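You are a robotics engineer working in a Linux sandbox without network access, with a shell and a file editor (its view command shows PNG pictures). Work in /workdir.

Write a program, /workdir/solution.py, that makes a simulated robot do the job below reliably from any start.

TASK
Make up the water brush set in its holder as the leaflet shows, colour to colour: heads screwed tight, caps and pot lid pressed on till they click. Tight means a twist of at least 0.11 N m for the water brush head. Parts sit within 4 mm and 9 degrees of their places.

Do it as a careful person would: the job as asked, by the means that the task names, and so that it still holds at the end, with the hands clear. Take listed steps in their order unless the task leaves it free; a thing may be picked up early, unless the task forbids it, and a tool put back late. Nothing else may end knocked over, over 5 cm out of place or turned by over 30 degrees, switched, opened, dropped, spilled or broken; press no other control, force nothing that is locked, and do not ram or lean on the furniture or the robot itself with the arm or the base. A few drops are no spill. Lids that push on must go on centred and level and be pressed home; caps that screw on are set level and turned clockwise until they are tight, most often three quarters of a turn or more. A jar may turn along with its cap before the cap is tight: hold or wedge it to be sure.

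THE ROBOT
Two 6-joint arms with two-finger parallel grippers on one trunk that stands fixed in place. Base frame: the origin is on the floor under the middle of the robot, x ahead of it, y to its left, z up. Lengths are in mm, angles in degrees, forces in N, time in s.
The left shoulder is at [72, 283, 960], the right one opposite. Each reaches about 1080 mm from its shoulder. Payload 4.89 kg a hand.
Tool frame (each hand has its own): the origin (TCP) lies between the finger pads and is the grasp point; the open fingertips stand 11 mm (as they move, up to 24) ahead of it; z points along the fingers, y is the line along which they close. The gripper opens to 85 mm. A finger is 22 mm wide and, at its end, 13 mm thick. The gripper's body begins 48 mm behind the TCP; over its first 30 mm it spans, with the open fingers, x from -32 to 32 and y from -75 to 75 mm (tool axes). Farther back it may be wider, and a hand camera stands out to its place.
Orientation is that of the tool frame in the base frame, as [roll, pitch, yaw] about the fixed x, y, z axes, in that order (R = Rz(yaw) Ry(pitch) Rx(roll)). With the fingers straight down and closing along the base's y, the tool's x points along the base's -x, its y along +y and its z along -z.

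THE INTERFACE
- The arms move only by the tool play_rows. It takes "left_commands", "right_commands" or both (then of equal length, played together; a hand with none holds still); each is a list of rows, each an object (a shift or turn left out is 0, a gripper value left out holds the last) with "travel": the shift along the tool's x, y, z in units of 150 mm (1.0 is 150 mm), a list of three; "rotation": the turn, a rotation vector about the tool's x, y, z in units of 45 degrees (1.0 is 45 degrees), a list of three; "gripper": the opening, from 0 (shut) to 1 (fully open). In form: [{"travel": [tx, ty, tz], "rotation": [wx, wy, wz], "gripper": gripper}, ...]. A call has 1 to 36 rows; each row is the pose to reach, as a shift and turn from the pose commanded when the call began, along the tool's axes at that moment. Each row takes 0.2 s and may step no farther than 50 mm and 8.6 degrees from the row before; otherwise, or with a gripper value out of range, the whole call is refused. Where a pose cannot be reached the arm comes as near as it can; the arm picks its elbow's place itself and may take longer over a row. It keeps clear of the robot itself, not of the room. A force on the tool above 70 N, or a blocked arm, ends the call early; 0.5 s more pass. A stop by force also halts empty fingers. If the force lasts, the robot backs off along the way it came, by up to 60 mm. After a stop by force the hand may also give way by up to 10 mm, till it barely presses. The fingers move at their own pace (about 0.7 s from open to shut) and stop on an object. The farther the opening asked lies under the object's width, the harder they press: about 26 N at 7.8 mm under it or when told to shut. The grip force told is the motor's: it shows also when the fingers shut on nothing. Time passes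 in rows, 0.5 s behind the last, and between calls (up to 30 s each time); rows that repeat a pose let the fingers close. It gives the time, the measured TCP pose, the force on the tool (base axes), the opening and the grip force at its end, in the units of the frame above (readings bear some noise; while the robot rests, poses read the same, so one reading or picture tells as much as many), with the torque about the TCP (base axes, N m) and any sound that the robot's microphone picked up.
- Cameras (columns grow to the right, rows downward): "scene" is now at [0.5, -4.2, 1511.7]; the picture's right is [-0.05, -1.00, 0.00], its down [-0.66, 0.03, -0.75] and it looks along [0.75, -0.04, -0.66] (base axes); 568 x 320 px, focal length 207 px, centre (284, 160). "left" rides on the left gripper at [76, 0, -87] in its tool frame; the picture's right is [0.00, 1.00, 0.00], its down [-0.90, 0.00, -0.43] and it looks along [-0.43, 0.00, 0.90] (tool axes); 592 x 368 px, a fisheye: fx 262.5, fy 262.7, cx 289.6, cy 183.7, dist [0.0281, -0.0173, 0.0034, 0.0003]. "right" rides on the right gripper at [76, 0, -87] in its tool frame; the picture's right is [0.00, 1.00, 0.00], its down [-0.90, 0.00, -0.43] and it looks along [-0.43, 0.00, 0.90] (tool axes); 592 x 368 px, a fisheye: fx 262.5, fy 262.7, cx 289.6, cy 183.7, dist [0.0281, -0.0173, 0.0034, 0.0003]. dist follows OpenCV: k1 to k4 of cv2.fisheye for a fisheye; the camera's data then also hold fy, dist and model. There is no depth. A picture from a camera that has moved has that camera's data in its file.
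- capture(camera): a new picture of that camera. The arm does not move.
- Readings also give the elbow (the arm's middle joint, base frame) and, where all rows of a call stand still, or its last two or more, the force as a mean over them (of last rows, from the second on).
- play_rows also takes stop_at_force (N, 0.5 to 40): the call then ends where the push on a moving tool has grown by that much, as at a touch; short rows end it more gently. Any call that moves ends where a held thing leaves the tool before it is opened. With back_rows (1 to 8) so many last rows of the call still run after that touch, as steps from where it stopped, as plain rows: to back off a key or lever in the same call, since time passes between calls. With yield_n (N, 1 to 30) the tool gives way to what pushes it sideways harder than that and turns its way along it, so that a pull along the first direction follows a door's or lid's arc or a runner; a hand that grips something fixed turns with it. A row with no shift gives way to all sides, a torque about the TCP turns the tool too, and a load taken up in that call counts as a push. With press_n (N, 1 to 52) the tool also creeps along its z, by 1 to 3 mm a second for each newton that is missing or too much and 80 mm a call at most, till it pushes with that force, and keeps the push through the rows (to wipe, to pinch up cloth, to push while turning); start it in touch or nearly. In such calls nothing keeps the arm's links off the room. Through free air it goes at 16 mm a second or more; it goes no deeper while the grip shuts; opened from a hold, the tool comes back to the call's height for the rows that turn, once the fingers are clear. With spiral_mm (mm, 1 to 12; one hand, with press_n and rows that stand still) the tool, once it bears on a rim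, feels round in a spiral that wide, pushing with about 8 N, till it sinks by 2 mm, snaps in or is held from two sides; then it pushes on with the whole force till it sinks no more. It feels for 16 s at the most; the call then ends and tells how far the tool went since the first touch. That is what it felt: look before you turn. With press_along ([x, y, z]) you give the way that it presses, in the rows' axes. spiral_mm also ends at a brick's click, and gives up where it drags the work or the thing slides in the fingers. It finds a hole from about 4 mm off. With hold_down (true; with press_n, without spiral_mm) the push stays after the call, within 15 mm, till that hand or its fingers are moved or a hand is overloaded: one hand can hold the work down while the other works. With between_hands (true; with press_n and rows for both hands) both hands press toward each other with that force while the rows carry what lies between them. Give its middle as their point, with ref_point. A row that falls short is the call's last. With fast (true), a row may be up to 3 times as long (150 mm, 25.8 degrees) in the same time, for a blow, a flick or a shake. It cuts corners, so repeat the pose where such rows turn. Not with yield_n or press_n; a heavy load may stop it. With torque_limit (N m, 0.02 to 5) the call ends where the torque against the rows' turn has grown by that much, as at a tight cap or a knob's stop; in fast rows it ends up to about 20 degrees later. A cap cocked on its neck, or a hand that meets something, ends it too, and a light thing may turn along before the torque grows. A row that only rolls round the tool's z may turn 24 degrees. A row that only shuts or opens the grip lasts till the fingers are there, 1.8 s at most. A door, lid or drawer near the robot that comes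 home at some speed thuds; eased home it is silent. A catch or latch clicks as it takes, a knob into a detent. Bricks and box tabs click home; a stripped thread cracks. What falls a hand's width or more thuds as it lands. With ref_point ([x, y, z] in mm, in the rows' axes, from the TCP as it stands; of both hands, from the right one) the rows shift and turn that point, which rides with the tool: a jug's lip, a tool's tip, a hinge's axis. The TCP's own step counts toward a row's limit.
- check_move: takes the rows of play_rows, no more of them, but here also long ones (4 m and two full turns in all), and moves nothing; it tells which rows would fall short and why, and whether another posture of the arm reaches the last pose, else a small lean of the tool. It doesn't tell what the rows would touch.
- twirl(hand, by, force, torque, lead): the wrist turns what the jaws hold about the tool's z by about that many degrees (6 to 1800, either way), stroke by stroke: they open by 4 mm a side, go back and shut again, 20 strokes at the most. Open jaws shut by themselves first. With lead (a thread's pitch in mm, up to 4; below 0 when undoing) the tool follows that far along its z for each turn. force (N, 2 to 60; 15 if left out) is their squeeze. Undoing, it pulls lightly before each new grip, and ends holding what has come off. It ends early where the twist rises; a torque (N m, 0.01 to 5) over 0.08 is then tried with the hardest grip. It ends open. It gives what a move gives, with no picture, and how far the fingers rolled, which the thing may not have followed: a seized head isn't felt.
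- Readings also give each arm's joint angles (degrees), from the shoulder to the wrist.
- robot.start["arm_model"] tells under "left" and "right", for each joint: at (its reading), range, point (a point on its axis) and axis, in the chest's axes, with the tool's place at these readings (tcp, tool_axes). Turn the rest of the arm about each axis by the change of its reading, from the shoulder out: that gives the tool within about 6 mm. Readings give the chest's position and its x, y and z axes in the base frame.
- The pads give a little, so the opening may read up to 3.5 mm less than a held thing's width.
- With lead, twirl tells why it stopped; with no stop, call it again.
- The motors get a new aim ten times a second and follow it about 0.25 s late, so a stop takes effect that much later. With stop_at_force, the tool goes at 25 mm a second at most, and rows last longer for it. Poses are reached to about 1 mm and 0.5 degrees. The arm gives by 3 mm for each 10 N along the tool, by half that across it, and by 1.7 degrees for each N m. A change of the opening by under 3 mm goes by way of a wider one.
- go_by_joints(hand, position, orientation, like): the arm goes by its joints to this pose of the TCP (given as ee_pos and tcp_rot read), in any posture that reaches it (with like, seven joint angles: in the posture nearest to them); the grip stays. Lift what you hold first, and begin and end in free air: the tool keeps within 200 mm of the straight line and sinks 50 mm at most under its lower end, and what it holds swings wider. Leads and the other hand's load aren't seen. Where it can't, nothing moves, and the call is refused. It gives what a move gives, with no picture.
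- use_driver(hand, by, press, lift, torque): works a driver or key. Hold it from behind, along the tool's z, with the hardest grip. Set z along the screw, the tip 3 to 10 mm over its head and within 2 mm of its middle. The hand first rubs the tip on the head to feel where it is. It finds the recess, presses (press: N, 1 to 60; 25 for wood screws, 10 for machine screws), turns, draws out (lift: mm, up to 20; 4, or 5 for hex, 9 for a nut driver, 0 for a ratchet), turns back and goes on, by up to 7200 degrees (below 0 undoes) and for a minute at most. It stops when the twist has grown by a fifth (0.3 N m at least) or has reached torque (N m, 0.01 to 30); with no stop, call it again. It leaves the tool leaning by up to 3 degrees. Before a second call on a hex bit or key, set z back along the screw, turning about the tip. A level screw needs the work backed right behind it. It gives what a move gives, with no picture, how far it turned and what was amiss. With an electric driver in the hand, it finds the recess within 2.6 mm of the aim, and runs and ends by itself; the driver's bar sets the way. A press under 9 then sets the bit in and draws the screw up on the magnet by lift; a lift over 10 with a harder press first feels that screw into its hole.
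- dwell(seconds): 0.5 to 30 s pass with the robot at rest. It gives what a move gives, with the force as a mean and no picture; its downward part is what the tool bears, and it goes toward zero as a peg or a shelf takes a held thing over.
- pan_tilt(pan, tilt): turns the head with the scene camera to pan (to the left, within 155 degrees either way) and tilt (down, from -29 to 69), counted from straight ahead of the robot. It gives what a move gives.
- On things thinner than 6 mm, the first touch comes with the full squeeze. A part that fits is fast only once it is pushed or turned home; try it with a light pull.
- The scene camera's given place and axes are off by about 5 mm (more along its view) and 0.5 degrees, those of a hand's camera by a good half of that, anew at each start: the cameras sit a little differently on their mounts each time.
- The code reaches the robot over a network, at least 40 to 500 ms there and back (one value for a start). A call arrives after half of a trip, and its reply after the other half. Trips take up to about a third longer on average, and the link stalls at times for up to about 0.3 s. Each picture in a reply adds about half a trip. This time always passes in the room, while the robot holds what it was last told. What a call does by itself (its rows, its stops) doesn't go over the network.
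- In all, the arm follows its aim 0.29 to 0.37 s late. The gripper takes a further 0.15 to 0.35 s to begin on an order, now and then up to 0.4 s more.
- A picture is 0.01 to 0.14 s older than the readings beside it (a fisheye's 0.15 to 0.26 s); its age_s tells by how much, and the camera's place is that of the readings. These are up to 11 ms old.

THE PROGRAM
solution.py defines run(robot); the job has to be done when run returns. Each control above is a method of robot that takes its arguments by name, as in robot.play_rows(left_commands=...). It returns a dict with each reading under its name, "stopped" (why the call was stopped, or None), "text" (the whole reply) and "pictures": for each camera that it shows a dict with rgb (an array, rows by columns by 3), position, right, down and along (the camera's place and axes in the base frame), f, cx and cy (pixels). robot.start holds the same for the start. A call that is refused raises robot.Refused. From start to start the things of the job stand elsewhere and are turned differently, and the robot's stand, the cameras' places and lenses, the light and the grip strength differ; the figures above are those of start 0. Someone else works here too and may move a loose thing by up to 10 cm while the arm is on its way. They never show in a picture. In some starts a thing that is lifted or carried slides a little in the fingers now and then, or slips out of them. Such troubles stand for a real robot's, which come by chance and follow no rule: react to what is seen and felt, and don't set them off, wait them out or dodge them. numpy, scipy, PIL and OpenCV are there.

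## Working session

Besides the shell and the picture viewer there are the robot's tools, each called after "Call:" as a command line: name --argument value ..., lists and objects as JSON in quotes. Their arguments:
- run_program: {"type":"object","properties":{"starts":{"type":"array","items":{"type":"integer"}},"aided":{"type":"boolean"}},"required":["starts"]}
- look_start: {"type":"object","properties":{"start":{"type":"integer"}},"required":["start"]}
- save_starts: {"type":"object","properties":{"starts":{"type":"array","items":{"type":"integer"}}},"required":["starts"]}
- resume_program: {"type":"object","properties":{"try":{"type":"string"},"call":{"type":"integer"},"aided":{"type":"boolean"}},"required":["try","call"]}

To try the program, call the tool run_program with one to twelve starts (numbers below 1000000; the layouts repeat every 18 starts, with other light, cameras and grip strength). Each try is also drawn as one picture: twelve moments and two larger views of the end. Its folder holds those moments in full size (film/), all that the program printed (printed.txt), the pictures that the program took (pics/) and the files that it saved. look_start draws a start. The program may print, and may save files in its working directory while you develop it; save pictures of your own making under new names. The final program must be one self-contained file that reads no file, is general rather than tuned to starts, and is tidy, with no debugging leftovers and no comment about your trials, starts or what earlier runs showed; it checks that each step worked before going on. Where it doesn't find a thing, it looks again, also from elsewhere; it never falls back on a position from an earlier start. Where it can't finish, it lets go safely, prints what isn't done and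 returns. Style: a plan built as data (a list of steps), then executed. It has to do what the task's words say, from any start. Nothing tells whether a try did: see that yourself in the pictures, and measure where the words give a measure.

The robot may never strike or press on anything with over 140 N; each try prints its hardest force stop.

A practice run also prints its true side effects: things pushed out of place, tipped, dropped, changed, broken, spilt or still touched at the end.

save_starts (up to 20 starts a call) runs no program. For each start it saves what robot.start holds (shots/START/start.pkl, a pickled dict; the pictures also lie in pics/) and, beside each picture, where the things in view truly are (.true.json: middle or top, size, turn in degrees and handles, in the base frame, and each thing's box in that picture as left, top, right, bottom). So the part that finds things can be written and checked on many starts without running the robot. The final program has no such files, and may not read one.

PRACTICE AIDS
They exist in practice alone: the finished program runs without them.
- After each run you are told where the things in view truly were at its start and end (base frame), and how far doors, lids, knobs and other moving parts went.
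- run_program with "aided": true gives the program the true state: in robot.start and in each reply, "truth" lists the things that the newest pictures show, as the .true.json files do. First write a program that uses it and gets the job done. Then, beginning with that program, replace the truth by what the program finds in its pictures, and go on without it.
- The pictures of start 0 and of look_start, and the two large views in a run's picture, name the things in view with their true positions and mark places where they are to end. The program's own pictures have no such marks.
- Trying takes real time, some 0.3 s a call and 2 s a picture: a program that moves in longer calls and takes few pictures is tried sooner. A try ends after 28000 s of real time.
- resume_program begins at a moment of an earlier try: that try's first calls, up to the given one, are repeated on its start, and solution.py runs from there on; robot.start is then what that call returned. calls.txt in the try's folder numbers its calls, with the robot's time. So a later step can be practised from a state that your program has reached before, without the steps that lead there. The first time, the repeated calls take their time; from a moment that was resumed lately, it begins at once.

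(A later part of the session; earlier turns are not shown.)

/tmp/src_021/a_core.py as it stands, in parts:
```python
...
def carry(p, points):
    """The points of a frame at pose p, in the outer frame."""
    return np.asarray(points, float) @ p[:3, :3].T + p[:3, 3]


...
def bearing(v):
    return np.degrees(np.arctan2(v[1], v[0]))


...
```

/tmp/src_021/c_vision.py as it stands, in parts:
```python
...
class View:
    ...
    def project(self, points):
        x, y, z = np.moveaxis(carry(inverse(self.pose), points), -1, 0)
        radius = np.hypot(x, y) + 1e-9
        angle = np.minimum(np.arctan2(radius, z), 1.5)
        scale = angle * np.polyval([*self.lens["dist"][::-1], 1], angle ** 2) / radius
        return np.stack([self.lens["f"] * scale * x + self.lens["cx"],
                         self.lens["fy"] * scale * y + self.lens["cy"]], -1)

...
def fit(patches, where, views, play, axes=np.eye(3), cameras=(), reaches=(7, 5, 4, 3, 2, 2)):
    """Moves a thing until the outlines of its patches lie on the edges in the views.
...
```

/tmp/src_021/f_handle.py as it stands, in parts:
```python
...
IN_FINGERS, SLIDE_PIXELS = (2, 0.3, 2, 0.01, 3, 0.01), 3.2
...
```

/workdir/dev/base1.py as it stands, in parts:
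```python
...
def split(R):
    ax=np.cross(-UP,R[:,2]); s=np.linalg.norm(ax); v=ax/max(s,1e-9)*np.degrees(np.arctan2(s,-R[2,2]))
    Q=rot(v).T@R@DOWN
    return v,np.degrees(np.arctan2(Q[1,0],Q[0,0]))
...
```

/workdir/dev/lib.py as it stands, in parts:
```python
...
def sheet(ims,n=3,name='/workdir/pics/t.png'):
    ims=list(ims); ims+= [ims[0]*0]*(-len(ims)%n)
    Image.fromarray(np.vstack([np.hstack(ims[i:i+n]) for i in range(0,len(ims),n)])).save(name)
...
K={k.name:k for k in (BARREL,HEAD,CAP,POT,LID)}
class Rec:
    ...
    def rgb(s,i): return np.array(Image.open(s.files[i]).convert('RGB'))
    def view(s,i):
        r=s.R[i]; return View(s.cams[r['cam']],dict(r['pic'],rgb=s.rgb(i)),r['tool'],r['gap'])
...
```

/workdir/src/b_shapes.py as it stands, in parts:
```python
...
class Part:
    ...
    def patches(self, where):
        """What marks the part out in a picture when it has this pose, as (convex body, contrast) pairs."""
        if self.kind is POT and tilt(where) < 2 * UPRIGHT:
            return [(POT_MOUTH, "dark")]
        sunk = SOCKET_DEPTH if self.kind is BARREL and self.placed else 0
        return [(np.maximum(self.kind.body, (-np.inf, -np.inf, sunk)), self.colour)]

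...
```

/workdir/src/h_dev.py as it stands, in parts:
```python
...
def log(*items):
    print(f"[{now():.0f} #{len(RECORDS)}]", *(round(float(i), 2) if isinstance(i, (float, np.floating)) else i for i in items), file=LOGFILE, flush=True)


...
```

```bash
cd /workdir && grep "found red barrel\|fetch red barrel" runs/021_start57/log.txt | cut -c1-120; grep "found blue head\|fetch blue head\|hover blue head" runs/021_start58/log.txt | cut -c1-120;  grep "found green cap\|fetch green cap\|hover green cap\|shift" runs/021_start52/log.txt | cut -c1-150; python - <<'EOF'
import re,glob,collections
c=collections.Counter(); mx=[]
for f in sorted(glob.glob('/workdir/runs/019_*/log.txt')+glob.glob('/workdir/runs/021_*/log.txt')):
    L=open(f).read().splitlines()
    for i,l in enumerate(L):
        if ' press ' in l and ' press ' not in L[i+1]:
            c['snap' in l]+=1
            if 'snap' not in l: print(f,l)
            mx.append(float(re.search(r', ([-0-9.]+)\] \[',l).group(1)))
print(c,min(mx),max(mx))
for f in sorted(glob.glob('/workdir/runs/021_*/log.txt')):
    L=open(f).read().splitlines(); out=[]; tw=[]
    for l in L:
        m=re.search(r'twist ([-0-9.]+) at (-?\d+) turned (\d+)',l)
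        if m: tw.append(float(m.group(1))); t=m.group(3)
        if 'DONE' in l and 'head' in l: out.append((t,tw[-4:])); tw=[]
    print(f.split('/')[-2],out)
EOF
```

```text
[66 #12] found red barrel [766.4 162.  745.8] 0.89 
[305 #20] fetch red barrel -inf None None
[390 #32] found red barrel [667.9 181.9 745.8] 0.83 
[390 #32] fetch red barrel -19.0 left 162
[448 #33] fetch red barrel 9.0 left 0
[66 #12] found blue head [715.5  64.5 747.1] 0.71 
[514 #28] fetch blue head 9.0 left 0
[524 #29] hover blue head left match 0.77 moved [0.2 0.3 0. ] before  after 
[595 #40] found blue head [715.5  64.6 747.1] 0.68 
[595 #40] fetch blue head 9.0 left 0
[615 #41] hover blue head left match 0.77 moved [0.3 0.1 0. ] before  after 
[71 #12] found green cap [ 732.9 -145.8  760.5] 0.84 
[71 #12] shift green barrel left skew 0 margin 3.5 9.0 from [692.  122.1 746. ] to [688.2 153.7 746. ] -45
[243 #16] shift blue barrel left skew 0 margin 9.0 9.0 from [745.2 189.2 746. ] to [748.2 183.7 746. ] -105
[322 #20] shift red barrel left skew 0 margin 9.0 9.0 from [726.7 245.5 746. ] to [733.3 228.7 746. ] -120
[1182 #36] fetch green cap 9.0 right 0
[1188 #37] hover green cap right match 0.75 moved [ 0.3 -0.3 -0. ] before  after 
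[1273 #48] found green cap [738.3 -96.7 747.6] 0.78 
[1273 #48] fetch green cap -inf None None
[1273 #48] shift green cap right skew 0 margin 9.0 9.0 from [738.3 -96.7 747.6] to [ 748.  -101.3  747.6] 120
[1306 #49] hover green cap right match 0.85 moved [ 0.4  0.  -0. ] before  after 
[1330 #49] fetch green cap 9.0 right 120
[1334 #50] hover green cap right match 0.88 moved [ 0.1  0.9 -0. ] before  after 
Counter({True: 94}) 9.1 15.9
021_start47 [('1107', [0.074, 0.11, 0.182]), ('1109', [0.124, 0.122, 0.13, 0.18]), ('1115', [0.122, 0.115, 0.096, 0.162])]
021_start49 [('1102', [0.081, 0.152, 0.165]), ('1124', [0.072, 0.072, 0.157, 0.182]), ('1120', [0.017, 0.086, 0.129, 0.218])]
021_start50 [('1126', [0.128, 0.134, 0.156, 0.158]), ('1154', [0.066, 0.144, 0.186]), ('1128', [0.066, 0.158, 0.193])]
021_start51 [('1102', [0.064, 0.129, 0.16, 0.169]), ('1112', [0.133, 0.134, 0.106, 0.202]), ('1124', [0.109, 0.182])]
021_start52 [('1103', [0.074, 0.14, 0.137, 0.165]), ('1118', [0.138, 0.134, 0.144, 0.175]), ('1120', [0.135, 0.104, 0.145, 0.201])]
021_start53 [('1102', [0.056, 0.138, 0.148, 0.166]), ('1111', [0.133, 0.131, 0.151, 0.183]), ('1119', [0.025, 0.12, 0.185])]
021_start54 [('1114', [0.078, 0.136, 0.14, 0.141]), ('1113', [0.123, 0.143, 0.14, 0.189]), ('1120', [0.058, 0.158, 0.211])]
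021_start55 [('1108', [0.074, 0.126, 0.15, 0.163]), ('1135', [0.141, 0.125, 0.132, 0.131]), ('1120', [0.099, 0.124, 0.131, 0.162])]
021_start56 [('1105', [0.069, 0.134, 0.166]), ('1133', [0.117, 0.018, 0.156, 0.201]), ('1127', [0.095, 0.154, 0.141, 0.127])]
021_start57 [('1105', [0.12, 0.136, 0.148, 0.145]), ('1115', [0.117, 0.12, 0.14, 0.187]), ('1128', [0.057, 0.142, 0.164])]
021_start58 [('1110', [0.058, 0.13, 0.141, 0.16]), ('1116', [0.127, 0.126, 0.141, 0.177]), ('1123', [0.112, 0.127, 0.189])]
021_start66 [('1108', [0.057, 0.141, 0.177]), ('1114', [0.118, 0.118, 0.144, 0.19]), ('1114', [0.128, 0.133, 0.111, 0.161])]
```

```bash
cd /workdir && cat dev/lib.py; ls dev; ls runs/021_start51 runs/021_start51/pics | head -30
```

```text
import glob,pickle,time,sys,numpy as np,cv2
from PIL import Image
for f in sorted(glob.glob('/workdir/src/[a-z]_*.py')): exec(compile(open(f).read(),f,'exec'))
S=[1,2,3,4,5,6,8,9,12,13,14,15]
np.set_printoptions(precision=2,suppress=True,linewidth=200)
def load(s,f=None):
    D=pickle.load(open(f or f'/workdir/runs/014_start{s}/data.pkl','rb'))
    cams={'left':Camera(),'right':Camera()}
    return D,cams,[View(cams[d['cam']],d['pic'],d['tool'],d['gap']) for d in D]
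def draw(view,items,scale=1,mask=False):
    im=view.lens['rgb'].copy()
    if mask: im[view.clear<.5]//=2; im[view.clear<.5,2]+=80
    im=cv2.resize(im,None,fx=scale,fy=scale,interpolation=cv2.INTER_CUBIC)
    for pts in items:
        o=outline(view,pts)
        if o is not None:
            for u in (o[1]+.5)*scale-.5:
                if 0<=u[0]<im.shape[1]-1 and 0<=u[1]<im.shape[0]-1: im[int(round(u[1])),int(round(u[0]))]=(255,0,255)
    return im[::-1,::-1]
def sheet(ims,n=3,name='/workdir/pics/t.png'):
    ims=list(ims); ims+= [ims[0]*0]*(-len(ims)%n)
    Image.fromarray(np.vstack([np.hstack(ims[i:i+n]) for i in range(0,len(ims),n)])).save(name)
DEBUG=False
def truth_of(D):
    T={}
    for d in D:
        for t in d['truth']:
            if not any(u['name']==t['name'] and np.linalg.norm(np.subtract(u['centre'],t['centre']))<4 for u in T.values()): T[len(T)]=t
    return list(T.values())
NAMES={'barrel':'water brush barrel','head':'water brush head','cap':'water brush cap','lid':'water pot lid','pot':'water pot'}
def compare(part,where,T):
    c=carry(where,part.kind.length/2*Z)
    t=min((t for t in T if t['name']==NAMES[part.kind.name]),key=lambda t:np.linalg.norm(c-t['centre']))
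    tilt=np.degrees(np.arccos(where[2,2]))
    dy=(bearing(where[:,2])-t['yaw']-90+180)%360-180 if t['tilt']>45 else 0
    return c-t['centre'],round(tilt-t['tilt'],1),round(dy,1)
def crop(view,part,where,size=44,scale=4,reach=3,extra=()):
    c=view.project(carry(where,part.kind.length/2*Z)); o=np.round(c-size/2)
    M=np.float32([[scale,0,-scale*o[0]+(scale-1)/2],[0,scale,-scale*o[1]+(scale-1)/2]])
    im=cv2.warpAffine(view.lens['rgb'],M,(size*scale,)*2,flags=cv2.INTER_CUBIC)
    def dot(u,col):
        u=np.round(M@[*u,1]).astype(int); cv2.rectangle(im,tuple(map(int,u)),tuple(map(int,u+1)),col,-1)
    for pts,con in part.patches:
        at,sl,miss=find_edges(view,carry(where,pts),con,reach)
        for a,g,m in zip(at,sl,miss):
            dot(view.project(a),(255,0,255) if np.isfinite(m) else (0,0,0))
            if np.isfinite(m): dot(view.project(a+g*m/(g@g)),(255,255,0))
    for pts in extra:
        o2=outline(view,carry(where,pts))
        if o2:
            for u in o2[1]: dot(u,(0,255,255))
    return im[::-1,::-1]
def true_pose(t,kind):
    ax=Z if t['tilt']<5 else toward(t['yaw']+90)
    return along(ax,np.array(t['centre'])-ax*(kind.length-kind.body_length)/2,kind)
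def colour_of(t,kind,V):
    if kind in(LID,POT): return 'yellow'
    return COLOURS[consensus(V,COLOURS,np.array([carry(true_pose(t,kind),kind.body_length/2*Z)]))[0].argmax()]
def nearest(V,p,n):
    ok=[v for v in V if sample(v.clear,v.project(p[None]))[0]>.5]
    return sorted(ok,key=lambda v:np.linalg.norm(v.pose[:3,3]-p))[:n]
K={k.name:k for k in (BARREL,HEAD,CAP,POT,LID)}
class Rec:
    def __init__(s,run):
        s.dir=f'/workdir/runs/{run}'; s.R=pickle.load(open(s.dir+'/records.pkl','rb'))
        s.files=sorted((f for f in glob.glob(s.dir+'/pics/*.png') if not f.split('/')[-1].startswith('000_')),key=lambda f:int(f.split('/')[-1].split('_')[0]))
        s.cams={}
        for r in s.R: s.cams.setdefault(r['cam'],Camera()).mount=r['mount']
        s.holder=Holder(*s.R[-1]['holder']); s.log=open(s.dir+'/log.txt').read().splitlines()
    def rgb(s,i): return np.array(Image.open(s.files[i]).convert('RGB'))
    def view(s,i):
        r=s.R[i]; return View(s.cams[r['cam']],dict(r['pic'],rgb=s.rgb(i)),r['tool'],r['gap'])
    def events(s,key):
        import re
        for l in s.log:
            m=re.match(r'\[\d+ #(\d+)\]\s+'+key+r'(.*)',l)
            if m: yield int(m[1])-1,m[2].split()
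    def parts(s,i): return [Part(K[k],c,p,pl) for k,c,p,pl in s.R[i]['parts']]
ba.py
base0.py
base1.py
brief.py
build.py
cam.py
col.py
lib.py
mont.py
mont2.py
mont3.py
pokes.py
pot.py
probe_tail.py
survey_script.py
surveys.pkl
t.py
t1.py
t10.py
t11.py
t12.py
t13.py
t14.py
t2.py
t3.py
t4.py
t5.py
t6.py
t7.py
t8.py
t9.py
runs/021_start51:
calls.txt
film
film.png
log.txt
pics
printed.txt
records.pkl
solution.py

runs/021_start51/pics:
000_left.json
000_left.png
000_right.json
000_right.png
000_scene.json
000_scene.png
005_right.json
005_right.png
007_right.json
007_right.png
010_right.json
010_right.png
013_right.json
013_right.png
015_right.json
015_right.png
018_right.json
018_right.png
022_left.json
```

```bash
cd /workdir && awk '{ if ($0 ~ / 5(2[0-9]|3[0-5])\.[0-9]/ ) print }' runs/021_start58/calls.txt | cut -c1-260 | head; head -3 runs/021_start58/calls.txt | cut -c1-200; grep "found" runs/021_start58/log.txt | cut -c1-90; python - <<'EOF'
exec(open('dev/lib.py').read())
r=Rec('021_start58')
sheet([r.rgb(28)[::-1,::-1],r.rgb(40)[::-1,::-1]],2)
print(r.R[28]['tool'][:3,3],r.R[40]['tool'][:3,3])
EOF
```

```text
216 523.6 s play_rows
217 523.8 s capture
218 527.9 s play_rows
219 529.3 s play_rows
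220 531.3 s play_rows
221 535.1 s play_rows
1 2.1 s play_rows
2 4.3 s play_rows
3 8.1 s play_rows
[66 #12] found blue barrel [848.7 184.4 745.6] 0.99 
[66 #12] found green barrel [831.1  85.2 745.6] 0.8 
[66 #12] found red barrel [738.7 176.6 745.6] 0.77 
[66 #12] found blue cap [842.7 -90.  760.1] 0.74 
[66 #12] found green cap [ 782.3 -256.8  760.1] 0.88 
[66 #12] found red cap [ 703.  -165.4  760.1] 0.86 
[66 #12] found blue head [715.5  64.5 747.1] 0.71 
[66 #12] found green head [ 778.2 -196.   747.1] 0.75 
[66 #12] found red head [755.   68.  747.1] 0.73 
[66 #12] found yellow lid [ 844.9 -200.6  745.1] 0.84 
[66 #12] found white pot [ 712.3 -218.9  760.6] 0.9 
[595 #40] found blue cap [842.8 -90.  760.1] 0.73 
[595 #40] found green cap [ 782.4 -256.7  760.1] 0.91 
[595 #40] found red cap [ 703.  -165.5  760.1] 0.85 
[595 #40] found blue head [715.5  64.6 747.1] 0.68 
[595 #40] found red head [755.1  68.1 747.1] 0.69 
[595 #40] found yellow lid [ 844.8 -200.3  745.1] 0.85 
[595 #40] found white pot [ 712.3 -218.8  760.6] 0.9 
[709.2  64.9 830.7] [713.2  65.3 828.5]
```

View /workdir/pics/t.png

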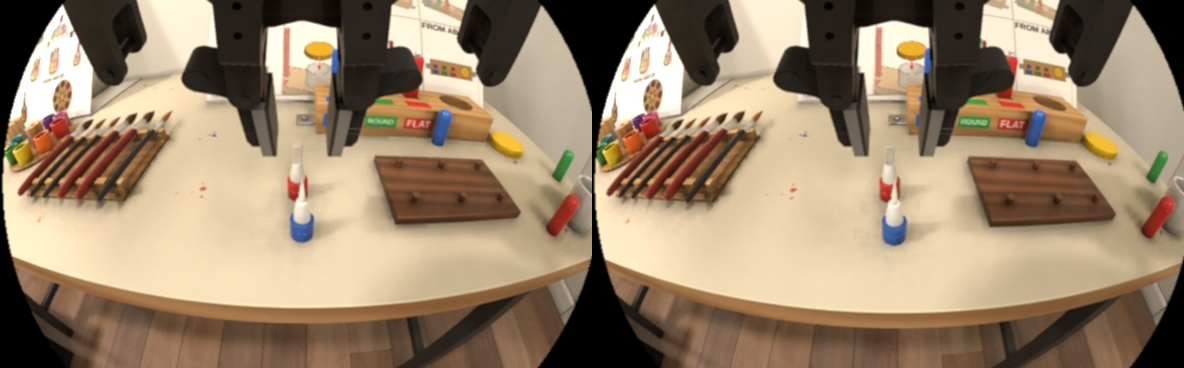

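```bash
cd /workdir && cat > dev/t15.py <<'EOF'
exec(open('dev/lib.py').read())
import re
rows=[]
kindname=sys.argv[1]
for run in sorted(glob.glob('runs/019_*')+glob.glob('runs/021_*')+glob.glob('runs/02[2-9]_*')):
    if not os.path.exists(run+'/records.pkl'): continue
    r=Rec(run.split('/')[-1])
    for j,l in enumerate(r.log):
        m=re.match(r'\[\d+ #(\d+)\] in hand 1',l)
        if not m: continue
        i=int(m[1])-1; k,c,hold=r.R[i]['load']
        if k!=kindname: continue
        v=r.view(i); p=Part(K[k],c); e=v.tool@hold
        w,match=fit(p.patches(e),e,[v],IN_FINGERS,v.tool[:3,:3],reaches=(14,9,6,4,3,2,2))
        ends=[0*Z,p.kind.body_length*Z]
        px=v.project(carry(w,ends))-v.project(carry(e,ends))
        d=carry(w,ends)-carry(e,ends)
        pokes=[]
        for l2 in r.log[j+1:]:
            if ' poke ' in l2: pokes.append(np.array(re.search(r'foot \[(.*?)\]',l2)[1].split(),float))
            elif 'rubs' not in l2: break
        print(run[-2:],r.R[i]['cam'][0],c[0],'hd',round(bearing(v.tool[:,2])),'px',px.ravel().round(1),'foot',d[0].round(1),'top',d[1].round(1),round(match,2),len(pokes),pokes[-1] if pokes else 'ALARM')
EOF
python dev/t15.py barrel
```

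```text
36 l g hd 0 px [ 0.3 -0.8  0.3 -0.9] foot [-0.1  0.2 -0.5] top [ 1.9  0.2 -0.5] 0.82 1 [0.4 0.4 0.5]
36 l b hd 0 px [ 0.4 -0.7  0.4 -0.6] foot [-0.4  0.2 -0.3] top [ 2.1  0.2 -0.3] 0.85 1 [ 0.4 -0.   0.6]
36 l r hd 0 px [-0.4 -0.6 -0.5 -1. ] foot [ 0.2 -0.2 -0.5] top [ 1.4 -0.2 -0.5] 0.83 2 [0.7 0.7 0.3]
37 l g hd 0 px [ 0.4 -1.5  0.4 -1.5] foot [-0.6  0.2 -0.7] top [ 2.2  0.2 -0.7] 0.82 2 [ 1.  -0.4  0.6]
37 l b hd 0 px [0.3 0.2 0.4 0. ] foot [0.2 0.2 0. ] top [1.8 0.2 0. ] 0.85 1 [ 1.1  0.2 -0.3]
37 l r hd 0 px [ 0.4  0.8  0.5 -0.4] foot [ 1.3  0.2 -0.2] top [-0.2  0.3 -0.2] 0.67 3 [ 0.2 -0.1  0.2]
38 l g hd 0 px [ 0.1  0.1  0.1 -0.6] foot [ 0.8  0.1 -0.4] top [ 2.   0.1 -0.4] 0.85 1 [0.7 0.5 0.1]
38 l b hd 0 px [ 0.3 -0.4  0.3 -0.8] foot [ 0.2  0.2 -0.4] top [ 1.8  0.2 -0.5] 0.85 1 [0.2 0.1 0.1]
38 l r hd 0 px [ 0.  -0.4 -0.  -0.6] foot [ 0.   0.  -0.3] top [ 1.4  0.  -0.3] 0.85 1 [0.3 0.5 0.5]
39 l g hd 0 px [ 0.3 -0.7  0.3 -1.1] foot [ 0.2  0.2 -0.6] top [ 1.4  0.1 -0.6] 0.88 1 [ 0.5 -0.1  0.1]
39 l b hd 0 px [ 0.3 -0.4  0.3 -0.5] foot [ 0.1  0.2 -0.3] top [ 1.1  0.1 -0.3] 0.87 1 [ 0.5 -0.1  0.4]
39 l r hd 0 px [ 0.1 -1.9  0.1 -2.9] foot [ 0.2  0.1 -1.5] top [ 1.5  0.1 -1.5] 0.79 1 [-0.2  0.3  1.7]
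40 l g hd 0 px [ 0.4 -0.   0.4 -0.4] foot [ 0.4  0.2 -0.2] top [ 1.5  0.2 -0.2] 0.78 1 [ 0.3  0.  -0.4]
40 l b hd 0 px [-0.3  0.2 -0.3 -0.4] foot [ 0.6 -0.2 -0.2] top [ 1.2 -0.2 -0.2] 0.87 1 [ 0.6 -0.2  0.1]
40 l r hd 0 px [ 0.5  0.7  0.6 -1. ] foot [ 1.7  0.3 -0.5] top [ 0.1  0.3 -0.5] 0.71 4 [-1.   0.3  0.8]
41 r g hd 0 px [-0.2 -0.4 -0.2 -0.8] foot [ 0.4 -0.1 -0.5] top [ 1.4 -0.1 -0.5] 0.8 1 [1.  0.9 0.2]
41 l b hd 0 px [ 0.5  0.6  0.6 -1.6] foot [ 2.1  0.3 -0.8] top [ 1.9  0.3 -0.8] 0.87 1 [-0.6 -0.1  0.8]
41 l r hd 0 px [ 0.  -1.2  0.  -1.1] foot [-0.3  0.  -0.6] top [ 1.1  0.  -0.6] 0.8 1 [ 0.8 -0.5  0.2]
42 l g hd 0 px [-0.5  0.1 -0.6 -0.2] foot [ 0.4 -0.3 -0.2] top [ 1.8 -0.3 -0.2] 0.78 1 [-0.  -0.3 -0.2]
42 l b hd 0 px [-0.2 -0.7 -0.2 -0.6] foot [-0.2 -0.1 -0.4] top [ 1.3 -0.1 -0.4] 0.85 1 [ 1.   0.1 -0.3]
42 l r hd 0 px [ 1.1 -0.9  1.2 -1.6] foot [ 0.3  0.6 -0.9] top [ 1.5  0.6 -0.9] 0.76 1 [ 0.6 -0.2  0.2]
43 l g hd 0 px [-0.1  1.7 -0.2 -2.2] foot [ 4.1 -0.1 -1.2] top [ 1.7 -0.1 -1.2] 0.89 5 [-1.8 -0.3  0.6]
43 l b hd 0 px [-0.1 -0.1 -0.1 -0.4] foot [ 0.2 -0.  -0.2] top [ 1.3 -0.  -0.2] 0.89 1 [ 0.3 -0.4  0.5]
43 l r hd 0 px [-0.4 -2.2 -0.5 -6.3] foot [ 2.7 -0.3 -3.2] top [ 0.5 -0.3 -3.3] 0.76 0 ALARM
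43 l r hd 0 px [-0.6 -0.3 -0.7 -1.5] foot [ 0.9 -0.4 -0.8] top [ 0.2 -0.4 -0.8] 0.79 1 [ 0.3 -0.   0.3]
44 r g hd 0 px [ 0.4  1.8  0.4 -0.5] foot [ 2.6  0.2 -0.4] top [ 2.1  0.2 -0.4] 0.82 1 [0.8 0.3 2.7]
44 l b hd 0 px [-0.2  0.9 -0.3  1.3] foot [-0.1 -0.1  0.6] top [ 1.5 -0.1  0.6] 0.86 1 [-0.1 -0.5 -0.6]
44 l r hd 0 px [-0.5  0.4 -0.6 -0.4] foot [ 0.7 -0.3 -0.2] top [-0.6 -0.3 -0.2] 0.62 1 [-0.5  0.2  0.1]
45 l g hd 0 px [ 0.8 -0.2  0.9 -0.1] foot [-0.1  0.5 -0.1] top [ 1.8  0.5 -0.1] 0.77 1 [ 0.4 -0.2  0.1]
45 l b hd 0 px [-0.4 -1.  -0.4 -1.9] foot [ 0.5 -0.2 -1. ] top [-0.1 -0.2 -1. ] 0.83 1 [-0.4 -0.3  0.7]
45 l r hd 0 px [ 0.2 -0.8  0.1 -1.2] foot [ 0.2  0.1 -0.6] top [ 2.6  0.1 -0.7] 0.85 1 [-0.7  0.8  0.6]
46 l g hd -1 px [ 0.  -1.2  0.2 -0.7] foot [-0.9  0.  -0.3] top [ 2.1  0.  -0.4] 0.78 1 [ 0.5 -0.5  0.8]
46 l b hd 0 px [-0.4 -0.2 -0.4 -0.6] foot [ 0.3 -0.3 -0.3] top [ 2.1 -0.3 -0.3] 0.85 1 [0.3 0.1 0.2]
46 l r hd 0 px [ 0.3 -0.2  0.3 -1. ] foot [ 0.6  0.1 -0.5] top [ 1.6  0.1 -0.5] 0.78 1 [-0.1  0.2  0.4]
48 l g hd 0 px [ 0.2 -0.5  0.2 -0.7] foot [ 0.1  0.1 -0.4] top [ 1.4  0.1 -0.4] 0.77 1 [-0.1 -0.3  0.3]
48 l b hd 0 px [ 0.4  0.4  0.4 -0.4] foot [ 0.8  0.2 -0.2] top [ 1.6  0.2 -0.2] 0.86 1 [-0.4  0.6  0. ]
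48 l r hd 0 px [ 0.4 -0.3  0.5 -1.3] foot [ 0.7  0.2 -0.7] top [ 0.9  0.2 -0.7] 0.81 1 [0.1 0.4 0.2]
47 l g hd 1 px [0.2 0.2 0.2 0. ] foot [ 0.3  0.2 -0. ] top [ 1.4  0.2 -0. ] 0.82 1 [ 0.1 -0.5 -0.2]
47 l b hd 0 px [-0.7 -0.4 -0.9 -0.9] foot [ 0.4 -0.4 -0.5] top [ 1.8 -0.4 -0.5] 0.81 1 [-0.4  0.7  0.2]
47 l r hd 0 px [ 0.  -0.6 -0.  -0.5] foot [-0.2  0.  -0.3] top [ 1.8  0.  -0.3] 0.83 1 [-0.1  0.9  0.2]
49 l g hd 0 px [-0.1 -0.4 -0.  -1.1] foot [ 0.6 -0.  -0.7] top [ 1.7 -0.  -0.7] 0.88 1 [0.5 0.5 0.2]
49 l b hd 0 px [-0.1 -1.5 -0.  -1.2] foot [-0.7 -0.  -0.7] top [ 0.9 -0.  -0.7] 0.87 2 [0.9 0.6 0.6]
49 l r hd 0 px [ 0.   0.6  0.1 -1. ] foot [ 1.7  0.  -0.6] top [ 1.3  0.  -0.6] 0.85 1 [-0.2 -0.6  0.5]
50 r g hd 0 px [-0.   0.1 -0.1 -2.6] foot [ 2.6 -0.1 -1.4] top [ 1.9 -0.1 -1.4] 0.79 1 [ 0.3  0.2 -0.2]
50 l b hd 0 px [-0.   0.  -0.1 -0.6] foot [ 0.7 -0.  -0.4] top [ 2.  -0.  -0.4] 0.84 1 [ 0.1 -0.6  0.4]
50 l r hd 0 px [-0.4  1.8 -0.5 -1.4] foot [ 3.4 -0.2 -0.7] top [ 1.  -0.2 -0.7] 0.69 16 [ 1.1 -1.4 28.6]
50 l r hd 0 px [-0.2 -0.1 -0.3 -2.3] foot [ 1.9 -0.1 -1.2] top [ 0.6 -0.1 -1.2] 0.74 1 [0.3 0.3 0.3]
51 l g hd 0 px [-0.2 -0.6 -0.2 -3.6] foot [ 2.3 -0.1 -1.9] top [ 1.8 -0.1 -1.9] 0.8 0 ALARM
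51 l g hd 0 px [-0.4 -1.5 -0.4 -4.2] foot [ 1.8 -0.2 -2.2] top [ 1.8 -0.2 -2.2] 0.79 0 ALARM
51 l g hd 0 px [-0.1 -0.8 -0.1 -3.8] foot [ 2.2 -0.  -2. ] top [ 1.7 -0.  -2. ] 0.8 0 ALARM
51 l g hd 0 px [-0.1  0.4 -0.1 -3. ] foot [ 3.  -0.  -1.6] top [ 2.  -0.  -1.6] 0.8 1 [-0.3  0.6  0.1]
51 l b hd 0 px [ 0.1 -0.9  0.1 -3.1] foot [ 1.5  0.1 -1.6] top [ 0.2  0.1 -1.6] 0.78 1 [ 0.6 -0.4  0.3]
51 l r hd 0 px [-0.2 -2.  -0.2 -4.6] foot [ 1.5 -0.1 -2.4] top [ 1.3 -0.1 -2.4] 0.82 0 ALARM
51 l r hd 0 px [-0.5 -0.6 -0.6 -3.1] foot [ 1.9 -0.3 -1.6] top [ 1.3 -0.3 -1.6] 0.79 1 [0.3 0.  0. ]
52 l g hd 0 px [-0.3  2.  -0.3 -0.5] foot [ 2.9 -0.2 -0.3] top [ 2.3 -0.2 -0.3] 0.82 11 [-0.2  1.   0.6]
52 l b hd 0 px [-0.4 -0.9 -0.4 -0.6] foot [-0.7 -0.2 -0.3] top [ 1.8 -0.2 -0.3] 0.86 1 [-0.   0.   0.4]
52 l r hd 0 px [-0.4  0.5 -0.6 -2.9] foot [ 3.3 -0.3 -1.5] top [ 0.9 -0.3 -1.5] 0.84 4 [-1.  -0.7  1.2]
53 l g hd 0 px [-0.1 -0.3 -0.2  0.3] foot [-0.5 -0.1  0.1] top [ 1.8 -0.1  0.1] 0.87 1 [ 0.  -0.2  0.4]
53 l b hd -1 px [-0.1 -0.2 -0.2  0. ] foot [-0.2 -0.1  0. ] top [ 1.9 -0.1 -0. ] 0.88 1 [ 0.7 -0.4  0.5]
53 l r hd 0 px [-0.1 -0.5 -0.2  0. ] foot [-0.5 -0.1 -0. ] top [ 1.9 -0.1 -0.1] 0.88 1 [-0.1 -0.7  0.4]
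54 l g hd 0 px [ 0.2 -1.2  0.2 -3.2] foot [ 1.4  0.1 -1.6] top [ 1.3  0.1 -1.6] 0.77 0 ALARM
54 l g hd 0 px [-0.6 -1.7 -0.6 -3. ] foot [ 0.6 -0.3 -1.5] top [ 1.4 -0.3 -1.5] 0.67 1 [ 0.2 -0.1  1.2]
54 l b hd 0 px [ 0.1  3.7  0.1 -0.5] foot [ 4.8  0.  -0.2] top [ 1.8  0.  -0.2] 0.75 0 ALARM
54 l b hd 0 px [-0.4 -0.3 -0.4 -0.9] foot [ 0.4 -0.2 -0.5] top [ 1.4 -0.2 -0.5] 0.75 1 [ 0.4 -0.4  0.3]
54 l r hd 0 px [ 0.2 -0.3  0.2 -2.1] foot [ 1.5  0.1 -1. ] top [ 1.7  0.1 -1. ] 0.75 1 [-0.3 -0.7  0.2]
55 l g hd -1 px [ 0.3 -0.5  0.3 -0.2] foot [-0.3  0.1 -0.2] top [ 2.6  0.1 -0.2] 0.82 1 [0.3 0.3 0.5]
55 l b hd 0 px [ 0.  -0.1  0.   0.3] foot [-0.3  0.   0.1] top [ 1.2 -0.   0.1] 0.86 1 [-0.1  0.3  0. ]
55 l r hd 0 px [ 0.4 -0.8  0.5 -1.2] foot [ 0.   0.3 -0.6] top [ 0.2  0.3 -0.6] 0.69 1 [ 1.3 -0.5  0.5]
56 l g hd 0 px [-0.  -0.3 -0.1 -3.5] foot [ 2.6 -0.1 -1.9] top [ 1.6 -0.1 -1.9] 0.79 0 ALARM
56 l g hd 0 px [-0.4 -0.6 -0.5 -3.1] foot [ 1.9 -0.3 -1.7] top [ 1.8 -0.3 -1.7] 0.76 1 [ 0.9 -0.3  2.5]
56 l b hd 0 px [-0.5  0.2 -0.7 -2. ] foot [ 2.  -0.4 -1.2] top [ 1.8 -0.4 -1.2] 0.79 1 [ 0.3  1.  -0.5]
56 l r hd 0 px [ 0.1 -1.1  0.1 -2.9] foot [ 1.1  0.  -1.5] top [ 1.1  0.  -1.5] 0.77 1 [-0.5 -0.5  0.6]
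57 l g hd 0 px [ 0.1  2.1  0.1 -1.8] foot [ 4.1  0.1 -1. ] top [ 1.8  0.1 -1. ] 0.78 12 [-1.6  0.7  0.5]
57 l b hd 0 px [-0.  -0.  -0.  -0.5] foot [ 0.5 -0.  -0.3] top [ 1.1 -0.  -0.3] 0.82 1 [-0.1 -0.3  0.1]
57 l r hd 0 px [ 0.4 -0.2  0.5 -0.6] foot [ 0.4  0.3 -0.3] top [ 1.7  0.3 -0.4] 0.78 1 [ 0.3 -0.5  0.3]
58 l g hd 0 px [-0.6 -0.3 -0.7 -0.7] foot [ 0.3 -0.4 -0.4] top [ 1.  -0.3 -0.4] 0.84 1 [ 0.2 -0.1  0.5]
58 l b hd 0 px [ 0.3 -0.4  0.4 -0.9] foot [ 0.4  0.2 -0.5] top [ 1.5  0.2 -0.5] 0.87 1 [ 0.4 -0.3  0.3]
58 l r hd 0 px [-0.4 -0.7 -0.4 -1. ] foot [ 0.1 -0.2 -0.6] top [ 1.6 -0.2 -0.6] 0.77 1 [0.7 1.1 0.5]
66 l g hd 0 px [ 0.2 -2.4  0.2 -4.7] foot [ 1.3  0.1 -2.6] top [ 1.   0.1 -2.6] 0.87 0 ALARM
66 l g hd 0 px [ 0.5 -2.1  0.6 -2.9] foot [ 0.1  0.3 -1.6] top [ 1.1  0.3 -1.6] 0.88 1 [ 0.5 -0.1  1.4]
66 l b hd 0 px [-0.1  0.1 -0.1 -0.4] foot [ 0.6 -0.  -0.3] top [ 1.5 -0.  -0.3] 0.9 1 [ 0.2 -0.5  0. ]
66 l r hd 0 px [ 0.6 -0.4  0.7 -1.3] foot [ 0.9  0.3 -0.8] top [ 1.3  0.3 -0.8] 0.84 1 [1.  0.2 0.3]
```

```bash
cd /workdir && for k in head cap; do echo $k; python dev/t15.py $k | awk '{print}' | cut -c1-130 | python -c "
import sys,re,numpy as np
R=[]
for l in sys.stdin:
    px=np.array(re.search(r'px \[(.*?)\]',l)[1].split(),float); f=np.array(re.search(r'foot \[(.*?)\]',l)[1].split(),float); t=np.array(re.search(r'top \[(.*?)\]',l)[1].split(),float)
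    R.append([*px,*f,*t])
    if abs(px).max()>1.8 or not re.search(r' 1 \[',l): print(l.rstrip())
R=np.array(R); np.set_printoptions(precision=2,suppress=True); print(len(R),R.mean(0),R.std(0),sep='\n')
"; done; for k in pot lid; do echo $k; python dev/t15.py $k; done
```

```text
head
36 r g hd 0 px [ 0.2 -2.1  0.2 -2.2] foot [-0.6  0.1 -0.9] top [-0.6  0.1 -0.9] 0.53 1 [ 0.2 -0.3  4.2]
39 r g hd 0 px [0.1 1.7 0.1 1.9] foot [0.4 0.1 0.7] top [0.5 0.1 0.7] 0.53 1 [-0.3  0.1  4. ]
40 l b hd -40 px [0.1 2.3 0.1 2.4] foot [ 0.5 -0.4  1. ] top [ 0.5 -0.4  1. ] 0.62 1 [-0.2  0.7  3.8]
54 r g hd 0 px [ 0.2 -2.1  0.2 -2.4] foot [-0.6  0.1 -1. ] top [-0.7  0.1 -1. ] 0.52 2 [ 0.1 -0.1  4. ]
56 l g hd 0 px [-0.1 -1.8 -0.1 -1.9] foot [-0.6 -0.  -0.7] top [-0.6 -0.  -0.7] 0.6 2 [0.8 0.1 4.9]
72
[0.05 0.18 0.06 0.17 0.04 0.02 0.05 0.03 0.01 0.05]
[0.11 0.72 0.12 0.77 0.2  0.12 0.31 0.21 0.11 0.31]
cap
37 r b hd -10 px [ 0.1 -0.2  0.1 -0.2] foot [-0.   0.  -0.1] top [ 0.   0.  -0.1] 0.94 2 [2.7 0.6 1. ]
53 l r hd 19 px [-0.1  1.3 -0.2  2.2] foot [-0.2 -0.1  1. ] top [0.3 0.  1. ] 0.94 1 [ 0.2 -0.2  0.4]
72
[ 0.03  0.06  0.03  0.02  0.11  0.05 -0.03  0.13  0.03 -0.03]
[0.13 0.53 0.14 0.52 0.43 0.16 0.24 0.25 0.11 0.25]
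pot
36 r w hd 20 px [ 0.3 -0.8  0.4 -0.2] foot [-0.4  0.  -0.2] top [ 0.1  0.2 -0.2] 0.9 1 [0.2 0.5 0.3]
37 r w hd 19 px [ 0.4 -0.8  0.4 -0.5] foot [-0.3  0.1 -0.4] top [ 0.   0.2 -0.4] 0.87 1 [-0.3  1.   0.7]
38 r w hd 21 px [ 0.2 -0.2  0.2 -0.1] foot [ 0.   0.1 -0.2] top [ 0.2  0.2 -0.2] 0.93 1 [ 0.5 -0.4  0.4]
39 r w hd 20 px [0.3 0.9 0.3 1.3] foot [-0.5  0.   1.2] top [-0.8 -0.1  1.2] 0.94 1 [ 0.8  0.1 -1.6]
41 r w hd 20 px [0.4 0.1 0.4 0.5] foot [ 0.   0.2 -0. ] top [ 0.4  0.4 -0. ] 0.88 1 [-0.1 -0.3  0.1]
42 r w hd 19 px [ 0.5 -0.6  0.6 -0.5] foot [-0.2  0.2 -0.3] top [ 0.   0.3 -0.3] 0.93 1 [ 0.1 -0.1 -0. ]
43 r w hd 20 px [ 0.3 -0.3  0.4 -0.2] foot [ 0.2  0.2 -0.5] top [ 0.5  0.4 -0.5] 0.97 1 [-0.3 -0.1  0.6]
44 r w hd 20 px [ 0.7 -0.   0.8  0.6] foot [-0.3  0.3  0.2] top [-0.   0.4  0.2] 0.94 1 [-0.7  0.4 -0.2]
45 r w hd 20 px [0.1 4.4 0.1 3.8] foot [0.9 0.4 2.7] top [-0.7 -0.2  2.7] 0.92 0 ALARM
45 r w hd 21 px [ 0.2 -0.5  0.3 -0.4] foot [-0.2  0.1 -0.2] top [-0.1  0.1 -0.2] 0.94 1 [-0.2  0.5  0.2]
46 r w hd 22 px [0.3 2.3 0.3 3.1] foot [0.  0.2 1.8] top [-0.2  0.1  1.8] 0.93 1 [ 0.5 -0.3  0.8]
47 r w hd 20 px [ 0.3 -0.3  0.4 -0.2] foot [-0.3  0.1 -0. ] top [-0.1  0.2 -0. ] 0.94 1 [-0.1 -0.9  0.3]
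49 r w hd 20 px [ 0.3 -0.1  0.4 -0.3] foot [ 0.3  0.3 -0.5] top [ 0.4  0.3 -0.5] 0.94 1 [-0.1 -1.2  0.2]
50 r w hd 21 px [ 0.1 -0.1  0.2  0.2] foot [ 0.2  0.1 -0.3] top [ 0.6  0.3 -0.3] 0.88 1 [0.2 0.1 0.2]
51 r w hd 19 px [0.6 0.1 0.8 0.8] foot [-0.2  0.3  0.2] top [0.2 0.4 0.2] 0.9 1 [ 0.5 -0.2  0.1]
52 r w hd 20 px [ 0.1 -0.8  0.1 -0.3] foot [-0.4 -0.1 -0.2] top [ 0.1  0.1 -0.2] 0.94 1 [-0.6 -0.4  0.4]
53 r w hd 20 px [-0.   0.5 -0.   0.9] foot [0.2 0.1 0.2] top [0.3 0.1 0.2] 0.92 1 [ 0.3 -0.7 -0.4]
54 r w hd 20 px [0.3 2.2 0.4 0.8] foot [0.3 0.3 1.5] top [-1.4 -0.3  1.5] 0.85 2 [1.2 0.4 0.9]
55 r w hd 19 px [ 0.2 -0.5  0.2 -0.7] foot [ 0.1  0.2 -0.6] top [ 0.3  0.2 -0.6] 0.96 1 [-0.6  0.1  0.5]
56 r w hd 19 px [ 0.2 -1.   0.2 -0.7] foot [-0.8 -0.2 -0. ] top [-0.6 -0.1 -0. ] 0.84 1 [0.4 0.9 0.1]
57 r w hd 21 px [ 0.4 -0.3  0.4  0.2] foot [-0.3  0.1 -0. ] top [ 0.1  0.3 -0. ] 0.86 1 [0.1 0.3 0.2]
58 r w hd 20 px [ 0.3 -0.1  0.4 -0.3] foot [ 0.3  0.3 -0.5] top [ 0.4  0.3 -0.5] 0.94 1 [0.5 0.8 0.1]
66 r w hd 20 px [ 0.1 -0.2  0.1  0.8] foot [-0.2 -0.   0.1] top [0.5 0.2 0.1] 0.78 1 [-0.1  0.1  0.4]
lid
36 r y hd 29 px [0.1 0.1 0.1 0.2] foot [-0.5 -0.2  0.6] top [-0.5 -0.2  0.6] 0.9 1 [ 0.5 -0.5  1.2]
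37 r y hd 20 px [ 0.  -0.2  0.  -0.2] foot [-0.3 -0.1  0.2] top [-0.3 -0.1  0.2] 0.87 1 [1.  0.  1.6]
38 r y hd 20 px [-0.2  0.3 -0.2  0.6] foot [-0.4 -0.3  0.7] top [-0.4 -0.2  0.7] 0.92 1 [ 0.1 -0.3  1.6]
39 r y hd 20 px [0.2 0.5 0.2 0.6] foot [-0.2  0.   0.5] top [-0.2  0.   0.5] 0.88 2 [0.2 0.6 1.6]
41 r y hd 18 px [ 0.3 -0.2  0.3 -0.1] foot [-0.7 -0.1  0.6] top [-0.7 -0.1  0.6] 0.87 2 [ 1.  -0.6  1.4]
42 r y hd 19 px [0.3 0.5 0.3 0.6] foot [-0.2  0.1  0.5] top [-0.2  0.1  0.5] 0.91 2 [ 0.4 -0.5  1.6]
43 r y hd 19 px [0.  0.2 0.1 0.3] foot [-0.5 -0.2  0.7] top [-0.5 -0.2  0.7] 0.91 1 [-0.2  0.2  1.4]
44 r y hd 17 px [0.8 0.7 0.9 0.7] foot [0.  0.5 0.3] top [-0.   0.4  0.3] 0.84 1 [-0.3 -0.5  1.4]
45 r y hd 20 px [0.1 0.4 0.1 0.7] foot [-0.7 -0.2  1.1] top [-0.7 -0.2  1.1] 0.91 2 [ 1.2 -0.5  1.4]
46 r y hd 21 px [0.3 0.9 0.3 1. ] foot [-0.2  0.1  0.7] top [-0.2  0.1  0.7] 0.89 4 [-0.5  0.4  1.2]
47 r y hd 21 px [0.3 0.1 0.3 0.4] foot [-0.9 -0.2  1. ] top [-0.8 -0.1  1. ] 0.9 16 [ 1.  -0.   8.1]
47 r y hd 20 px [0.4 0.7 0.4 1. ] foot [-0.5  0.1  1. ] top [-0.4  0.1  1. ] 0.91 7 [ 0.7 -0.8  1.4]
49 r y hd 20 px [ 0.4 -0.2  0.4 -0.2] foot [-0.   0.2 -0.2] top [-0.   0.2 -0.2] 0.89 5 [-0.2 -0.3  2.4]
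50 r y hd 20 px [ 0.1 -0.5  0.1 -0.6] foot [-0.6 -0.2  0.2] top [-0.7 -0.2  0.2] 0.91 1 [-0.2  0.4  1.6]
51 r y hd 20 px [0.2 1.  0.2 1. ] foot [0.  0.1 0.6] top [-0.   0.1  0.6] 0.89 1 [ 0.1 -0.3  1.3]
52 r y hd 20 px [0.  0.4 0.  0.5] foot [-0.2 -0.1  0.5] top [-0.2 -0.1  0.5] 0.91 1 [ 0.1 -0.7  1.6]
53 r y hd 20 px [-0.2 -0.  -0.2  0.1] foot [-0.3 -0.2  0.3] top [-0.2 -0.2  0.3] 0.9 1 [-0.1  0.   1.7]
54 r y hd 20 px [ 0.3 -0.4  0.3 -0.4] foot [-0.6 -0.1  0.3] top [-0.6 -0.1  0.3] 0.92 1 [ 0.3 -0.2  1.8]
55 r y hd 19 px [0.  0.1 0.  0.1] foot [-0.3 -0.1  0.3] top [-0.3 -0.1  0.3] 0.91 1 [0.7 0.4 1.4]
56 r y hd 28 px [-0.1 -0.4 -0.1 -0.2] foot [-0.9 -0.6  0.7] top [-0.9 -0.6  0.7] 0.88 1 [-0.4 -0.6  1.5]
57 r y hd 31 px [0.1 0.3 0.1 0.6] foot [-0.4 -0.1  0.6] top [-0.3 -0.1  0.6] 0.84 1 [ 0.5 -0.7  1.6]
58 r y hd 20 px [0.3 0.  0.3 0.3] foot [-0.8 -0.1  0.8] top [-0.7 -0.1  0.8] 0.87 3 [0.2 0.3 1.7]
66 r y hd 20 px [-0.1  0.3 -0.2  0.7] foot [-0.5 -0.3  0.7] top [-0.3 -0.2  0.7] 0.93 4 [0.7 0.8 1.4]
```

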